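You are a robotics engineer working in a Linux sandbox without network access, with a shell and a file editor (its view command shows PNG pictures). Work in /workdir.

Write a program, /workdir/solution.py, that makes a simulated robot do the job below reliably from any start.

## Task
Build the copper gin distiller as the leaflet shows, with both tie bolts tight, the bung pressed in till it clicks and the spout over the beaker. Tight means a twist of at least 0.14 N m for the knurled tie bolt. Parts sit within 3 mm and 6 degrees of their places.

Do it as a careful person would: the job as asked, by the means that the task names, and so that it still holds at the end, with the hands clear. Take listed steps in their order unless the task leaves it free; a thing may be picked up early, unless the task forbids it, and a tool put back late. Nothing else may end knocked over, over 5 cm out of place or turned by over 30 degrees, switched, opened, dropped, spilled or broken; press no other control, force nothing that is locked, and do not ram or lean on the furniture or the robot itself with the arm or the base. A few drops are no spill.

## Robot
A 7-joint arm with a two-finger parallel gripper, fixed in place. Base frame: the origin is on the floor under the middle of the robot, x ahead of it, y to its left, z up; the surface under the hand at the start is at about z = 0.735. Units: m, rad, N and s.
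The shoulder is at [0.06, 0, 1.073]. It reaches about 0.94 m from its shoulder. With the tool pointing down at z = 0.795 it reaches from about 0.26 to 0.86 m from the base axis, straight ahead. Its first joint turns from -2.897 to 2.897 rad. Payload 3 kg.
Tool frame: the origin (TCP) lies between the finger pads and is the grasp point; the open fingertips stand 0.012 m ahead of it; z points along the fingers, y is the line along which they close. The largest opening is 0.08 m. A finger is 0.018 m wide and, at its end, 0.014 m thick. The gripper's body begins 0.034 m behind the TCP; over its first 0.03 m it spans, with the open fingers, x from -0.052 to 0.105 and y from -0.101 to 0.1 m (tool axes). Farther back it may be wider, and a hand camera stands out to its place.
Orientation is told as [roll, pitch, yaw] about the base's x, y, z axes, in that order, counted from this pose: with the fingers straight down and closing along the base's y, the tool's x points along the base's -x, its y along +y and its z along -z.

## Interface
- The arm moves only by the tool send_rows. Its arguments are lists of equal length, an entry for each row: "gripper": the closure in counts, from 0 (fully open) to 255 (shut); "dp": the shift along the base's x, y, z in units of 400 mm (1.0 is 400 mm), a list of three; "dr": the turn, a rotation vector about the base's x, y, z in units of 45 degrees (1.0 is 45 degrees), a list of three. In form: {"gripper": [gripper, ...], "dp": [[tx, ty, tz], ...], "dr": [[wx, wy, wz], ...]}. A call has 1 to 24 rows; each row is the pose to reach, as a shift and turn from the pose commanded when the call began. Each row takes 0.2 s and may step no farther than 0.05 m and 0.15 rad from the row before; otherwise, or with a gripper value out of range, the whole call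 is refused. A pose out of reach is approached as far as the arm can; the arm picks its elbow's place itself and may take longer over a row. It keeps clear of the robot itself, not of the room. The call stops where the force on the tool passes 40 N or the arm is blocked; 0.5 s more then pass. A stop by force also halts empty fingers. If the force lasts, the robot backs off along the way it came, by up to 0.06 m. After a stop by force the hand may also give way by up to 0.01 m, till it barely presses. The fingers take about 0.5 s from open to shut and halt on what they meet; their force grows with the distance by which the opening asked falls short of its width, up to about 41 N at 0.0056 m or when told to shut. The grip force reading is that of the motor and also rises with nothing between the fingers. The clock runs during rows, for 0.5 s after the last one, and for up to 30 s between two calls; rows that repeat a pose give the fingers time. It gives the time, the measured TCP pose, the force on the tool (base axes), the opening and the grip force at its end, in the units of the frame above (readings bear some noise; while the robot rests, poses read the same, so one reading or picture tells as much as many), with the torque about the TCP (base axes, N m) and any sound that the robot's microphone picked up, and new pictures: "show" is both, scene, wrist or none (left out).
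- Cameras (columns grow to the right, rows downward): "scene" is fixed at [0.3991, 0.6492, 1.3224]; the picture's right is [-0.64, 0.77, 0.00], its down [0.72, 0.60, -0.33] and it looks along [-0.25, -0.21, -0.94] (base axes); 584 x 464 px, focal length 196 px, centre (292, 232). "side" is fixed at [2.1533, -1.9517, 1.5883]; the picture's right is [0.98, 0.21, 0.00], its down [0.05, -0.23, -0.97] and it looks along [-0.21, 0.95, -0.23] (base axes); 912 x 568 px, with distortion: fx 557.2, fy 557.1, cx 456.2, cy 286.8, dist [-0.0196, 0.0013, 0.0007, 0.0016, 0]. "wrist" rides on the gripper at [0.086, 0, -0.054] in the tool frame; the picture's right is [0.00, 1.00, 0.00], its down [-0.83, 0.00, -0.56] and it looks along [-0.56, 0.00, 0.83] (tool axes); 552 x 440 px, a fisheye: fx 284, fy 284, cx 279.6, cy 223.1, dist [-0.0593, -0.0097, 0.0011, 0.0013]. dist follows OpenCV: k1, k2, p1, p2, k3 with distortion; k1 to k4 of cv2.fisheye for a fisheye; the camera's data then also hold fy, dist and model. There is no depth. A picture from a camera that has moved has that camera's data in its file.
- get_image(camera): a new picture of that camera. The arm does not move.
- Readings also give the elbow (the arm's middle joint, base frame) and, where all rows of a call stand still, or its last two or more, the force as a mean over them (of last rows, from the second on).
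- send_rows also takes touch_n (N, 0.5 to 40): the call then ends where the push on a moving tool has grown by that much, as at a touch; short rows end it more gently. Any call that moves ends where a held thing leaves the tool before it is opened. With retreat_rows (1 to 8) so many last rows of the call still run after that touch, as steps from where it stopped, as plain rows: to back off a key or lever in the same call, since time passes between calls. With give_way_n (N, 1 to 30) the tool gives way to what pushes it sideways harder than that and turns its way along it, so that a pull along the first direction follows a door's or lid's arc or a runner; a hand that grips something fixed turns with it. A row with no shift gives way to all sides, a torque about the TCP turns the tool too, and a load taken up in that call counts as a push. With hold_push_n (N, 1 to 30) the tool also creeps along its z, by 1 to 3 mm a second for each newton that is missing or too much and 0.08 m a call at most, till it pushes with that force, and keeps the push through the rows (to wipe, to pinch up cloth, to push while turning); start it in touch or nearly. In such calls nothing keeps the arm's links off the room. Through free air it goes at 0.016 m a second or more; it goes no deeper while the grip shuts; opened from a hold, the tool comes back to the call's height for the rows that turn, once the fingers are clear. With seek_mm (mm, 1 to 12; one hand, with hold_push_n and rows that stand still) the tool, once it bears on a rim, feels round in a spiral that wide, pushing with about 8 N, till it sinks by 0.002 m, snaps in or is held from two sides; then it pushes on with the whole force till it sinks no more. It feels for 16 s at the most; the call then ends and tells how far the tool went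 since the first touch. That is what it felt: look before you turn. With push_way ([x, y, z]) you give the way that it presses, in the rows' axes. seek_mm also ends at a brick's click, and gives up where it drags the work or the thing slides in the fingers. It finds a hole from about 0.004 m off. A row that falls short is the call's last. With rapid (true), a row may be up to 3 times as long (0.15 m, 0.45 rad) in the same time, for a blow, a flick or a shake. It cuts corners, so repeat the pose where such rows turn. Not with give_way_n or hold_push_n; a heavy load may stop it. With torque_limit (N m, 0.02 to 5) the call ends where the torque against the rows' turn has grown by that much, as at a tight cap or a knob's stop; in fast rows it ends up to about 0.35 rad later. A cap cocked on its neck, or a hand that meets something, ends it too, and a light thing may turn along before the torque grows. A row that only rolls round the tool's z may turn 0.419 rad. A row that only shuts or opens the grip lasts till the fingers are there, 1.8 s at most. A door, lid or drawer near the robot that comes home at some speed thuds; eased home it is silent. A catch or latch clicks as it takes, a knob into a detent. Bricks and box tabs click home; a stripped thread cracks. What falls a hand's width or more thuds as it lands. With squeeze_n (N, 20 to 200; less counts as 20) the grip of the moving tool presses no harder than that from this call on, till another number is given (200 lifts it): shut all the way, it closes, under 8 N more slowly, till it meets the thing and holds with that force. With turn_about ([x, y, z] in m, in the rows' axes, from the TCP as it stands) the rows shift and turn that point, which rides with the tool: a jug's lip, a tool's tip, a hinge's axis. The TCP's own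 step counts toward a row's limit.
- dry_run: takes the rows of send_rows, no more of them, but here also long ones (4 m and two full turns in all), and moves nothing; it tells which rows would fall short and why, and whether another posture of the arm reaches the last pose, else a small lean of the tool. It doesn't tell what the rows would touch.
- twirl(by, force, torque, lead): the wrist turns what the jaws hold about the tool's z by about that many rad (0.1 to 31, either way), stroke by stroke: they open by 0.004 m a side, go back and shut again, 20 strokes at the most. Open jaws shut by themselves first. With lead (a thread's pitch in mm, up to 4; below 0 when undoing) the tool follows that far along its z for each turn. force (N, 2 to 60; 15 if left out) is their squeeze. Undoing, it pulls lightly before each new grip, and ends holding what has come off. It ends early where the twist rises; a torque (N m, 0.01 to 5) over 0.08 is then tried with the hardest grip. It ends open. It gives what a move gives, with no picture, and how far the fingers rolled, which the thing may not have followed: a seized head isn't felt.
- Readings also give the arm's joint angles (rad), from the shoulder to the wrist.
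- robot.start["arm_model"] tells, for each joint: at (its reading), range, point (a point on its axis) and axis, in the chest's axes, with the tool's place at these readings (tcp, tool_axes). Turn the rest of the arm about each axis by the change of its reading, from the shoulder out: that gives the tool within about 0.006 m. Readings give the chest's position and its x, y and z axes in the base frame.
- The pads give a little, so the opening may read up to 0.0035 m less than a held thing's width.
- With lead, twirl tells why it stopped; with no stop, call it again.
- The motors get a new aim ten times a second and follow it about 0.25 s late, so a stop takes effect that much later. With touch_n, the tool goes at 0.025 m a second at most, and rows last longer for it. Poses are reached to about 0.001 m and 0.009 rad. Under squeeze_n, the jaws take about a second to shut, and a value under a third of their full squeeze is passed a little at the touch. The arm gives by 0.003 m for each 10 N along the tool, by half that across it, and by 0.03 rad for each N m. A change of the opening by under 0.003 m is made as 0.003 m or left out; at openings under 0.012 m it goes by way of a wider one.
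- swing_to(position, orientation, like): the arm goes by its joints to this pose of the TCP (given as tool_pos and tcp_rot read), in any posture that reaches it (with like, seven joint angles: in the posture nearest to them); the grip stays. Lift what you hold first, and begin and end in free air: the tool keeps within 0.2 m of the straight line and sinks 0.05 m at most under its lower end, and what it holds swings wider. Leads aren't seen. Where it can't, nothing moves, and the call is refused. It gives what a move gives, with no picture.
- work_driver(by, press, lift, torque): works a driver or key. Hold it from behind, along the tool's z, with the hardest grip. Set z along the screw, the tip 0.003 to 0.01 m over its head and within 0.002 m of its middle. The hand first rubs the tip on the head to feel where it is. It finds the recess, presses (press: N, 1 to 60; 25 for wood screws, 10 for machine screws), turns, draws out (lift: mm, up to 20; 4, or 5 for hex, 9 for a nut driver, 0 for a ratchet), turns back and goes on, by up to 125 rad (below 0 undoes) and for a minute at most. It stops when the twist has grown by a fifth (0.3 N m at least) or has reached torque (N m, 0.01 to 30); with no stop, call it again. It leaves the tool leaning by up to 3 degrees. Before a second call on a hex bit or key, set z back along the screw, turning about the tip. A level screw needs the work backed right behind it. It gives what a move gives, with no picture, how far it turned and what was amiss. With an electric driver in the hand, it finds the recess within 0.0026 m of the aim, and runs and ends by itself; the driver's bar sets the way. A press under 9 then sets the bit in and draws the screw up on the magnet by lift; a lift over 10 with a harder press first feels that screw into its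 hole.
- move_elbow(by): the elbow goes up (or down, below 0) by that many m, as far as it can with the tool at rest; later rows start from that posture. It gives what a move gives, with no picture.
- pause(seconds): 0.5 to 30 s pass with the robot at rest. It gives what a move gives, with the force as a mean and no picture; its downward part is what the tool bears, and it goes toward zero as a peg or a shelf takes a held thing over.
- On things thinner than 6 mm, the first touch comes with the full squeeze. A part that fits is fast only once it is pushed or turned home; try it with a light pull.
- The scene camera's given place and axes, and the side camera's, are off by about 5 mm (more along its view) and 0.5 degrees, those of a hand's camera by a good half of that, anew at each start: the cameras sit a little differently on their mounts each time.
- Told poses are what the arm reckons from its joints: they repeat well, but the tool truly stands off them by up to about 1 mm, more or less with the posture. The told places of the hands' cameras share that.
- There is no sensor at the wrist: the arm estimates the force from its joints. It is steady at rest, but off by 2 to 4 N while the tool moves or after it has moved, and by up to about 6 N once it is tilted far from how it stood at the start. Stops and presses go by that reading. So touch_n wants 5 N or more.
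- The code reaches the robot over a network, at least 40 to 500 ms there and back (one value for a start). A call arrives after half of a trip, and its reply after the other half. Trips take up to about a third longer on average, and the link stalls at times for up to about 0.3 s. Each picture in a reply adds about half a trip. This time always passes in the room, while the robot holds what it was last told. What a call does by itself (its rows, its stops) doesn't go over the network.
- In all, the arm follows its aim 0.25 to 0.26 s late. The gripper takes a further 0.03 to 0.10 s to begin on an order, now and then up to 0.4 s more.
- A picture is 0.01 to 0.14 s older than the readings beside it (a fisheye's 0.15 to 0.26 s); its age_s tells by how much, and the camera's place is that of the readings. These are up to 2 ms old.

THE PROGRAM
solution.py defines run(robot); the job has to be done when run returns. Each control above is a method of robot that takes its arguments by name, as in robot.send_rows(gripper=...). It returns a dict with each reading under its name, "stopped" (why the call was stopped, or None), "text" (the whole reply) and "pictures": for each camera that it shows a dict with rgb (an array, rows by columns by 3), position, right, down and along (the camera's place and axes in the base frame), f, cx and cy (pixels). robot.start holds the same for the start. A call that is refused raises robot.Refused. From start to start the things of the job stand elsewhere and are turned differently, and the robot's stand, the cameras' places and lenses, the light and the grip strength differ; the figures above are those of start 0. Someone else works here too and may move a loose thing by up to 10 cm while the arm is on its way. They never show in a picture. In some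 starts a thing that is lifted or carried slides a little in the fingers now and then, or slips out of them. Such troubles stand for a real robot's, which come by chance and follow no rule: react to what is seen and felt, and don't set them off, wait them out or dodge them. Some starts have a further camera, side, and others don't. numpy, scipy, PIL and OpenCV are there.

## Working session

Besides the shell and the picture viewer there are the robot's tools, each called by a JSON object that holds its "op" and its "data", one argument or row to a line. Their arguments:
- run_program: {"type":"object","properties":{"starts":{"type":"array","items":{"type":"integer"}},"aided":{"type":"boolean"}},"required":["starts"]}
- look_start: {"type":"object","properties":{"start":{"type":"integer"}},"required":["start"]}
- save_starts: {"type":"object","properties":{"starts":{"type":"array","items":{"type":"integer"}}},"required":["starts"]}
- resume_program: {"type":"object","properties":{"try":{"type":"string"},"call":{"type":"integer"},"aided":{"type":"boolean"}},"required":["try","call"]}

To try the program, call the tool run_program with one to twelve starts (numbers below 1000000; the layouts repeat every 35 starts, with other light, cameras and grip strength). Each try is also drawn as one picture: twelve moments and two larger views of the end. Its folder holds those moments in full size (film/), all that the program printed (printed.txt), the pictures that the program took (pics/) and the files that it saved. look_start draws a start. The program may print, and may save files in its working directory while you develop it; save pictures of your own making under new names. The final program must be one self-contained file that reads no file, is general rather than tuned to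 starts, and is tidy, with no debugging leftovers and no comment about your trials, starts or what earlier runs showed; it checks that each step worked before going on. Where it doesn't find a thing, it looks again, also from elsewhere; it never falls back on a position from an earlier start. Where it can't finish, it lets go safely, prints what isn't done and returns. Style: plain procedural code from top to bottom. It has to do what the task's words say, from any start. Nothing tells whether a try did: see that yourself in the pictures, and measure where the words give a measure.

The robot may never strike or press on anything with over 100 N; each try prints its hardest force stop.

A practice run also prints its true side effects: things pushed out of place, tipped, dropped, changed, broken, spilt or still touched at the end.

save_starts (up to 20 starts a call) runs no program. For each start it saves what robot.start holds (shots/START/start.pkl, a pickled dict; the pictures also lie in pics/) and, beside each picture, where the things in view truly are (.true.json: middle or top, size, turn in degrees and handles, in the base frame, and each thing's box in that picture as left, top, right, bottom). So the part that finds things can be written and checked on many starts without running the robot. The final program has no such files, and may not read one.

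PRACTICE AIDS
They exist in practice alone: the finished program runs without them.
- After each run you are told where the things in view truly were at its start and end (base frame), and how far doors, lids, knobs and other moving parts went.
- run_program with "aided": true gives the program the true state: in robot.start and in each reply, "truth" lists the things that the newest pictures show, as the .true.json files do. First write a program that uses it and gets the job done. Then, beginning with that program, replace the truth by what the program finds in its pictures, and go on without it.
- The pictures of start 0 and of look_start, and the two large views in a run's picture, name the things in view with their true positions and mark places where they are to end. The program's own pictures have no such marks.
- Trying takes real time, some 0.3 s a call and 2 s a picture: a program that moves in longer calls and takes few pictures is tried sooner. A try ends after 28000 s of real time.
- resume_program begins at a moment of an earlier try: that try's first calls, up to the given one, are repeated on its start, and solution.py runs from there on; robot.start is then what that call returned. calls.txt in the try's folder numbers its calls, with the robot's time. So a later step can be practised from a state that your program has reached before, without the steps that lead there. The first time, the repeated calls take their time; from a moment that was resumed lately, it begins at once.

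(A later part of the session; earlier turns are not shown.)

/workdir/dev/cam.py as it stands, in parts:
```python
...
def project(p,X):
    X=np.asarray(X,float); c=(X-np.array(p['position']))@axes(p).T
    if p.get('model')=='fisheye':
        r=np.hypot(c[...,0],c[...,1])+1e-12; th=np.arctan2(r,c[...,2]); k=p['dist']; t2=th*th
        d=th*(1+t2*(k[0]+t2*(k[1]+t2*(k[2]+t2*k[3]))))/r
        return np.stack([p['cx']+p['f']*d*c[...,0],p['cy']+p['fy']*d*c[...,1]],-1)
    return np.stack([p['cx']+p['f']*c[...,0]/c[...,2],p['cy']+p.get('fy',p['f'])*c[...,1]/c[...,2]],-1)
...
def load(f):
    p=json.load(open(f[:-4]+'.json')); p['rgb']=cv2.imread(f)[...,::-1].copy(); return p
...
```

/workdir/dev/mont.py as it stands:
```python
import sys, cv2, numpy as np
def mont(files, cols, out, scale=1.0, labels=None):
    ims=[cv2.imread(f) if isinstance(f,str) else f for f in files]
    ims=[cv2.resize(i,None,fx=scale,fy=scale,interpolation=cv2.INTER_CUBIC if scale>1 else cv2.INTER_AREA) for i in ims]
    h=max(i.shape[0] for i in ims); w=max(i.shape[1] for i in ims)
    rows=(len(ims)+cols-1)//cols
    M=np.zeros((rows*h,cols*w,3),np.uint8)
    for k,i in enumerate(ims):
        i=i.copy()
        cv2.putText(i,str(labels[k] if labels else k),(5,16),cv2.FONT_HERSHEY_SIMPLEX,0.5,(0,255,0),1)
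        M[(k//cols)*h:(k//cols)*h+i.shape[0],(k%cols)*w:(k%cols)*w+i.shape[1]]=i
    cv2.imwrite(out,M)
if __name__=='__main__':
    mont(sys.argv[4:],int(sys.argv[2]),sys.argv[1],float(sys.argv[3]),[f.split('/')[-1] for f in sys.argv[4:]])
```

```bash
cd /workdir; ls runs/004_start4 runs/004_start4/pics runs/004_start4/film; head -c 1500 runs/004_start4/calls.txt
```

```text
runs/004_start4:
calls.txt
film
film.png
pics
printed.txt
solution.py

runs/004_start4/film:
00_0s.png
01_2s.png
02_9s.png
03_9s.png
04_15s.png
05_20s.png
06_26s.png
07_32s.png
08_39s.png
09_39s.png
10_45s.png
11_49s.png

runs/004_start4/pics:
000_scene.json
000_scene.png
000_side.json
000_side.png
000_wrist.json
000_wrist.png
001_scene.json
001_scene.png
001_wrist.json
001_wrist.png
002_wrist.json
002_wrist.png
003_wrist.json
003_wrist.png
004_wrist.json
004_wrist.png
006_wrist.json
006_wrist.png
007_wrist.json
007_wrist.png
008_wrist.json
008_wrist.png
010_wrist.json
010_wrist.png
011_wrist.json
011_wrist.png
012_wrist.json
012_wrist.png
014_wrist.json
014_wrist.png
015_wrist.json
015_wrist.png
016_wrist.json
016_wrist.png
019_wrist.json
019_wrist.png
020_wrist.json
020_wrist.png
022_wrist.json
022_wrist.png
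023_wrist.json
023_wrist.png
024_wrist.json
024_wrist.png
026_wrist.json
026_wrist.png
027_wrist.json
027_wrist.png
028_wrist.json
028_wrist.png
030_wrist.json
030_wrist.png
031_wrist.json
031_wrist.png
1 2.5 s send_rows
2 5.2 s send_rows
3 7.4 s send_rows
4 9.3 s send_rows
5 11.2 s send_rows
6 12.8 s send_rows
7 14.7 s send_rows
8 16.6 s send_rows
9 18.4 s send_rows
10 20.1 s send_rows
11 21.9 s send_rows
12 23.8 s send_rows
13 25.7 s send_rows
14 27.9 s send_rows
15 30.3 s send_rows
16 32.3 s send_rows
17 34.4 s send_rows
18 36.5 s send_rows
19 38.6 s send_rows
20 40.7 s send_rows
21 42.7 s send_rows
22 44.8 s send_rows
23 46.9 s send_rows
24 49.0 s send_rows
```

```bash
cd /workdir/dev; cat > lf.py <<'E'
from cam import *
import glob
fs=sorted(glob.glob('../runs/004_start4/pics/*_wrist.png'))[1:14]
P=[load(f) for f in fs]
o=np.array([0.686,0.19,0.74]); u=np.array([-0.042,0.426,0]); v=np.array([0.149,0.015,0.25])
def view(p,a0,a1,b0,b1,W):
    H=int(W*(b1-b0)*np.linalg.norm(v)/((a1-a0)*np.linalg.norm(u)))
    a,b=np.meshgrid(np.linspace(a1,a0,W),np.linspace(b1,b0,H))
    uv=project(p,o+a[...,None]*u+b[...,None]*v).astype(np.float32)
    return cv2.remap(p['rgb'],uv[...,0],uv[...,1],cv2.INTER_CUBIC)[...,::-1].copy()
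cv2.imwrite('m1.png',view(P[0],-0.1,1.1,-0.1,1.2,1500))
from mont import mont
ims=[]
for j,b in enumerate((0.85,0.55,0.3)):
    row=[]
    for k,a in enumerate((0.875,0.625,0.375,0.125) if j%2==0 else (0.125,0.375,0.625,0.875)):
        row.append(view(P[1+4*j+k],a-0.17,a+0.17,b-0.32,b+0.15,900))
    ims+=row if j%2==0 else row[::-1]
for j in range(3): mont(ims[4*j:4*j+4],2,f'l{j}.png')
E
python3 lf.py
```

```text
(no output)
```

View /workdir/dev/m1.png

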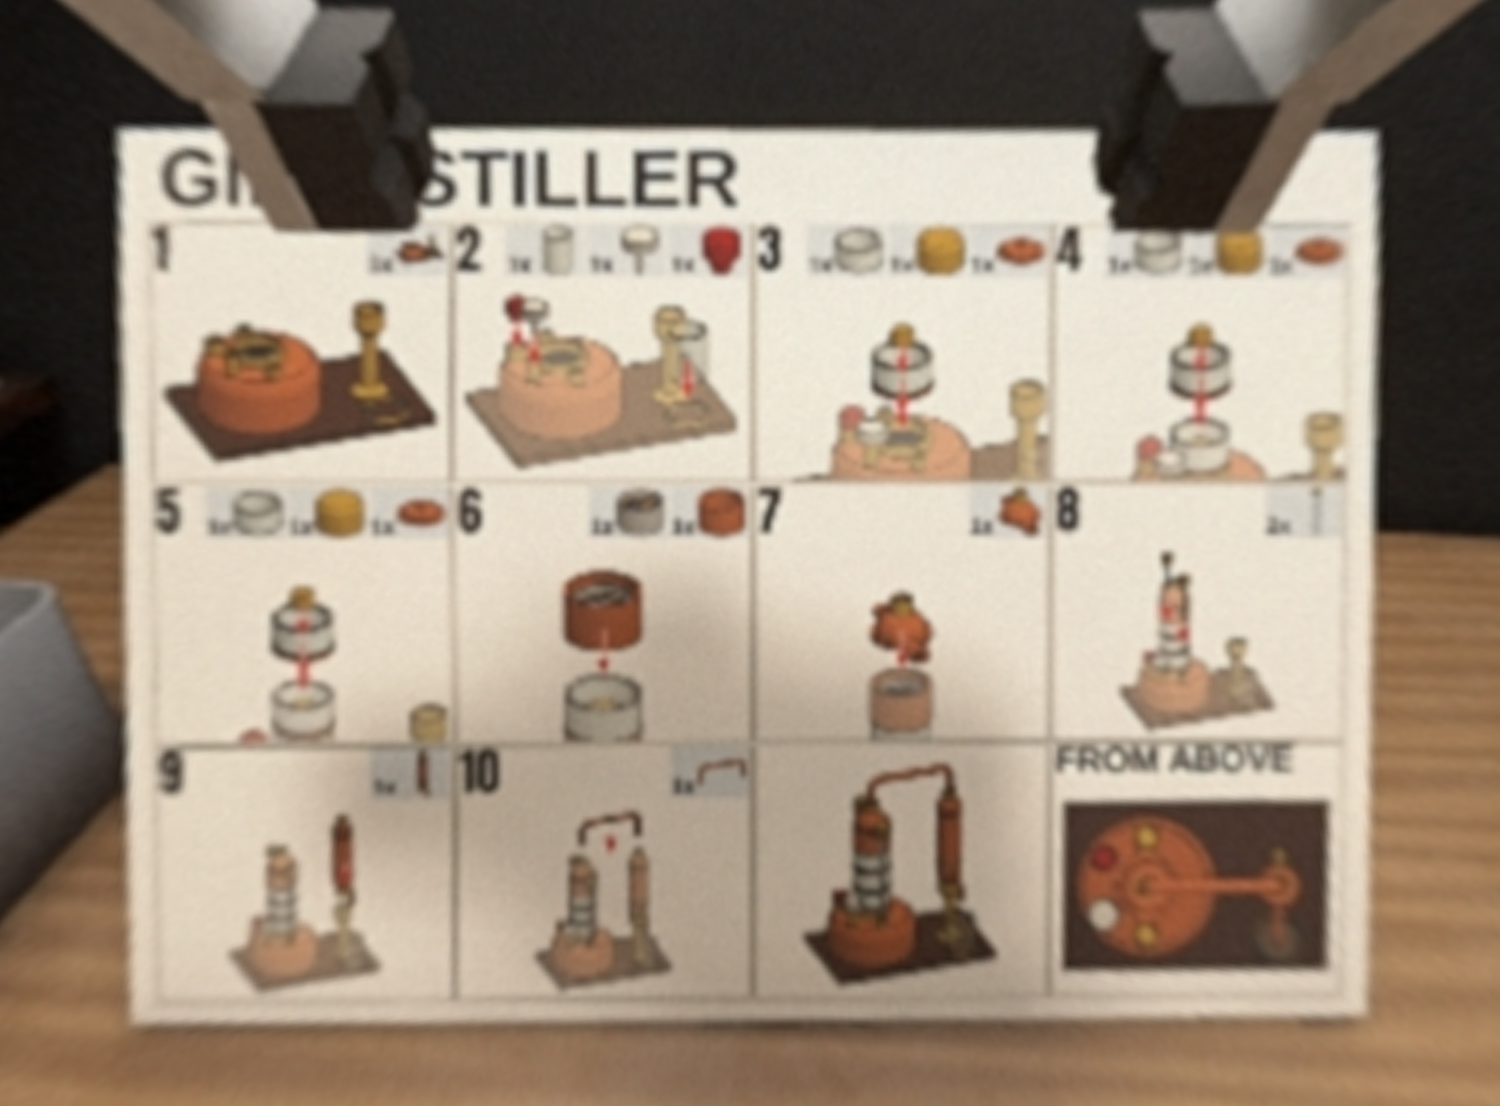

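View /workdir/dev/l0.png

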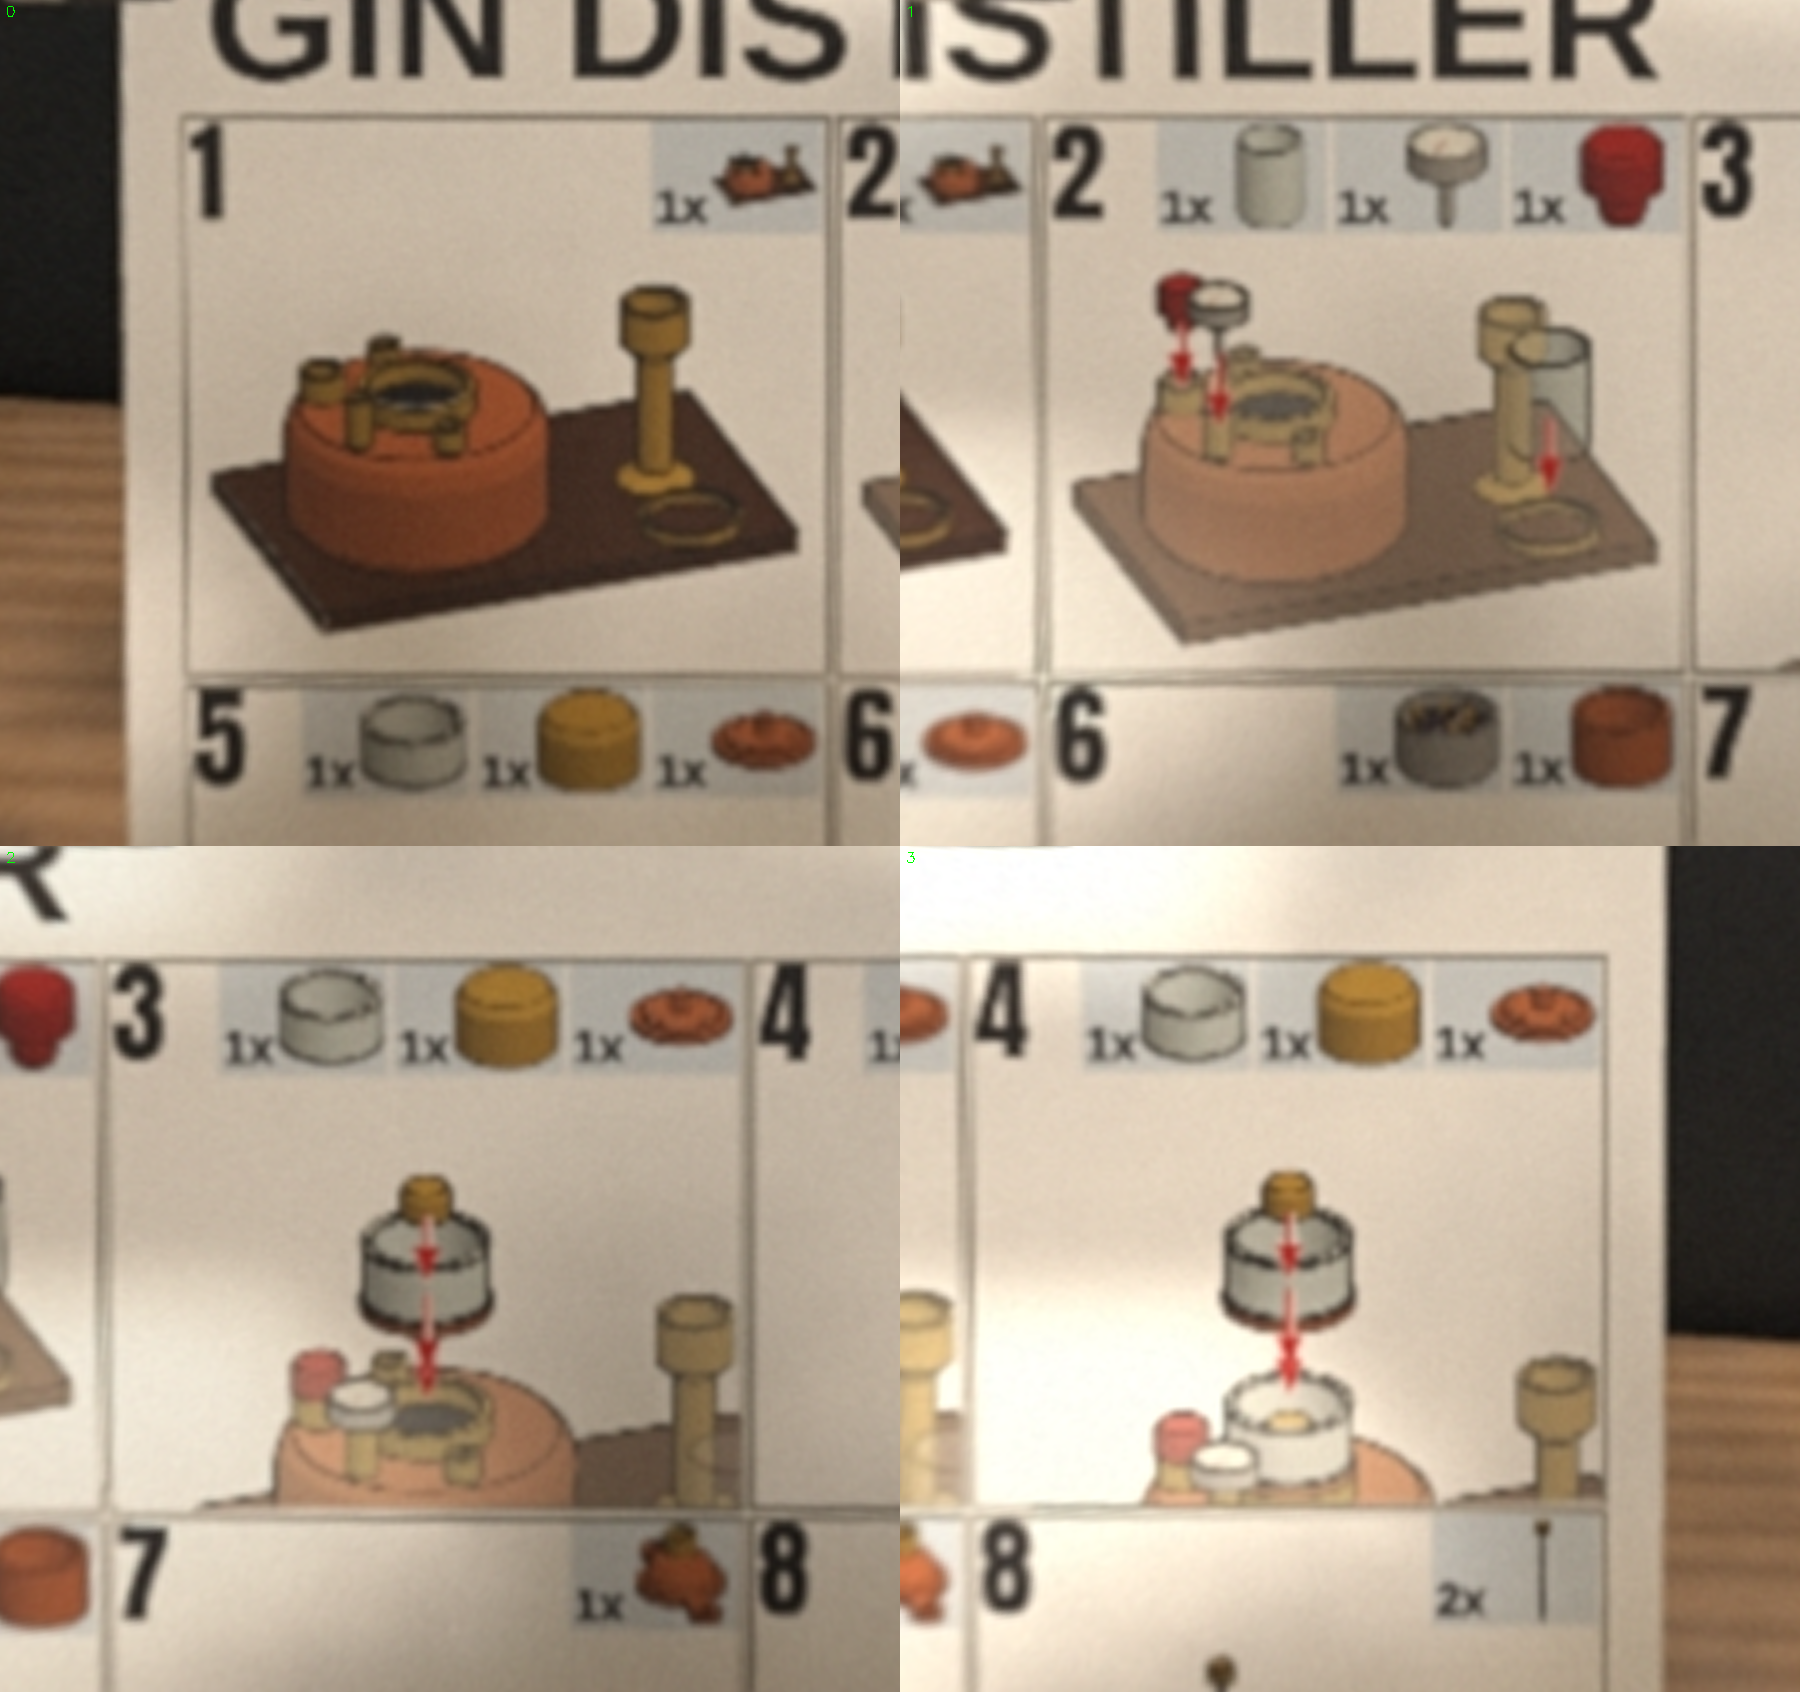

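View /workdir/dev/l1.png

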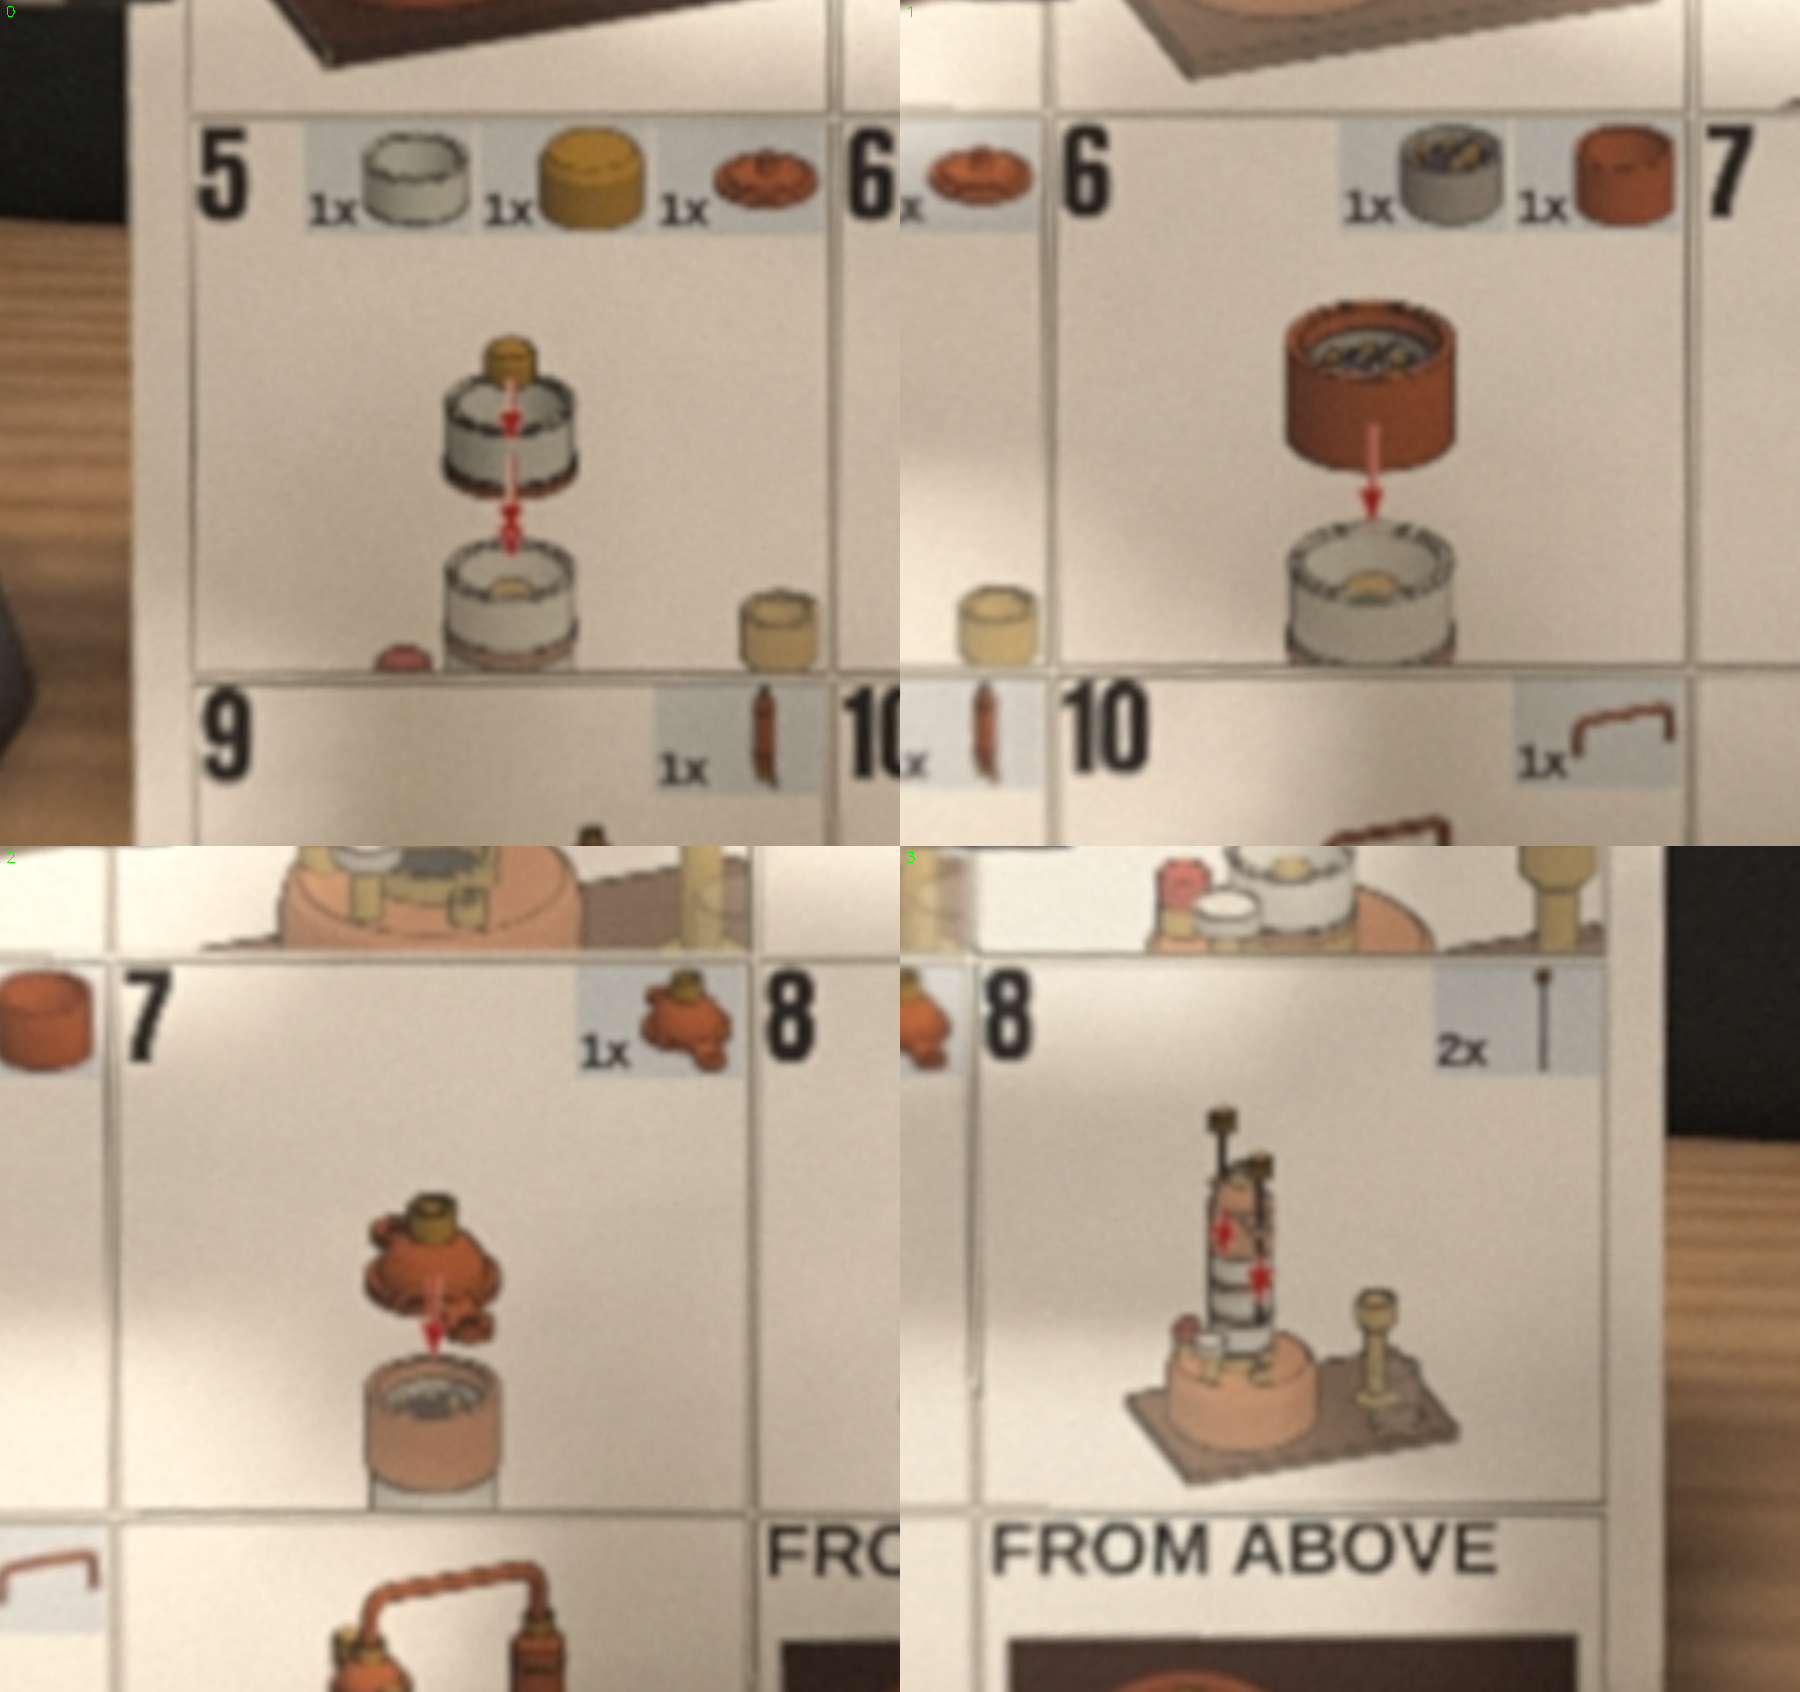

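View /workdir/dev/l2.png

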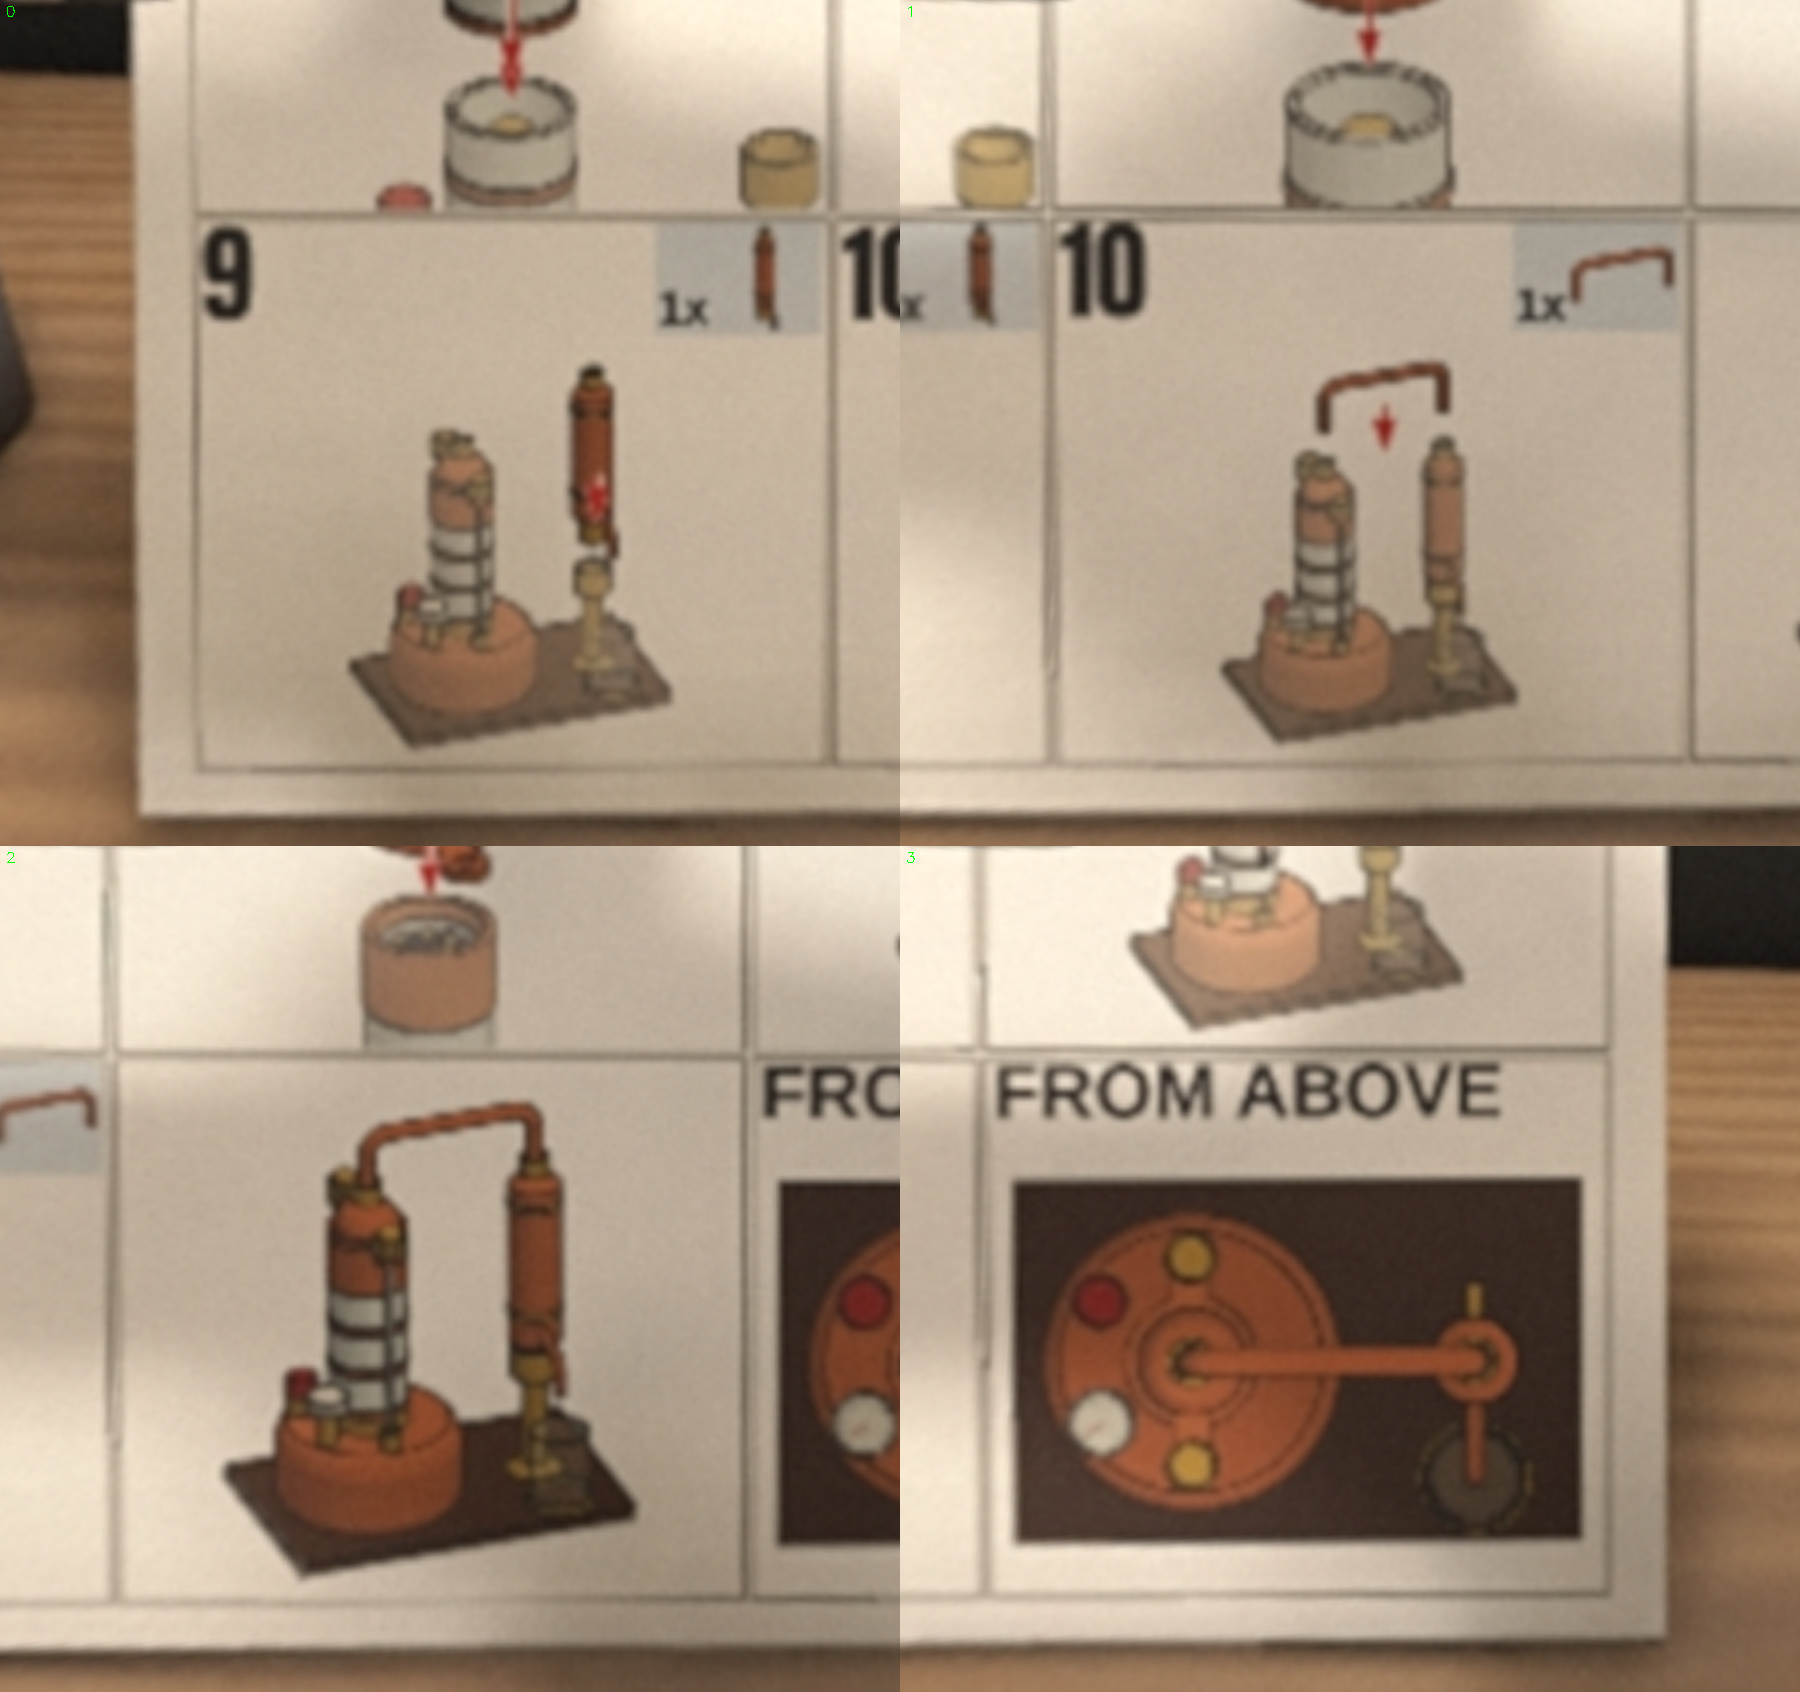

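View /workdir/runs/004_start4/film.png

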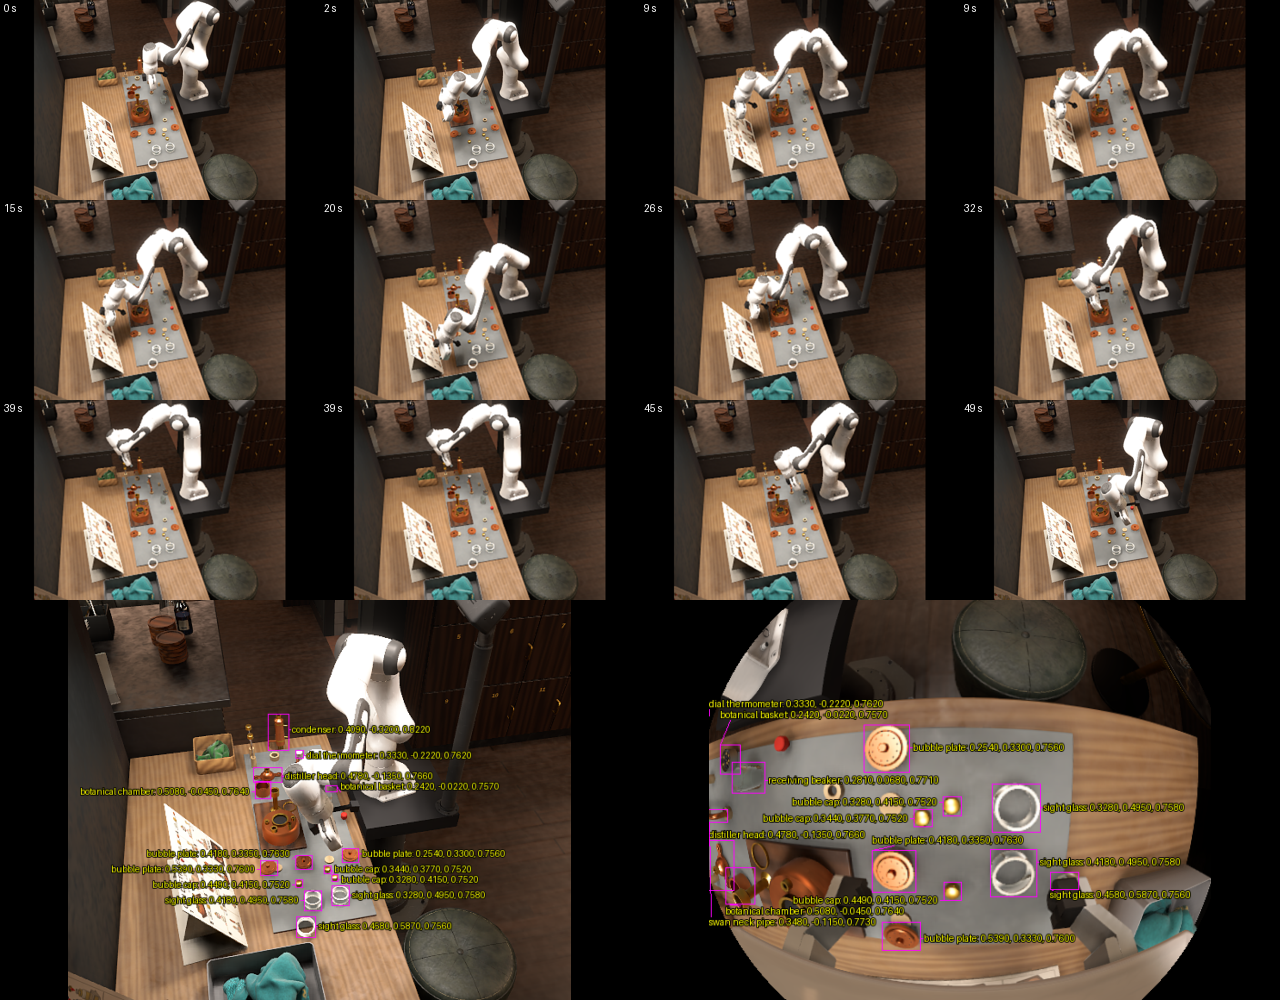

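```bash
cd /workdir/dev; python3 mont.py m1.png 3 1.2 $(ls ../runs/004_start4/pics/*_wrist.png | tail -10 | head -9)
```

```text
(no output)
```

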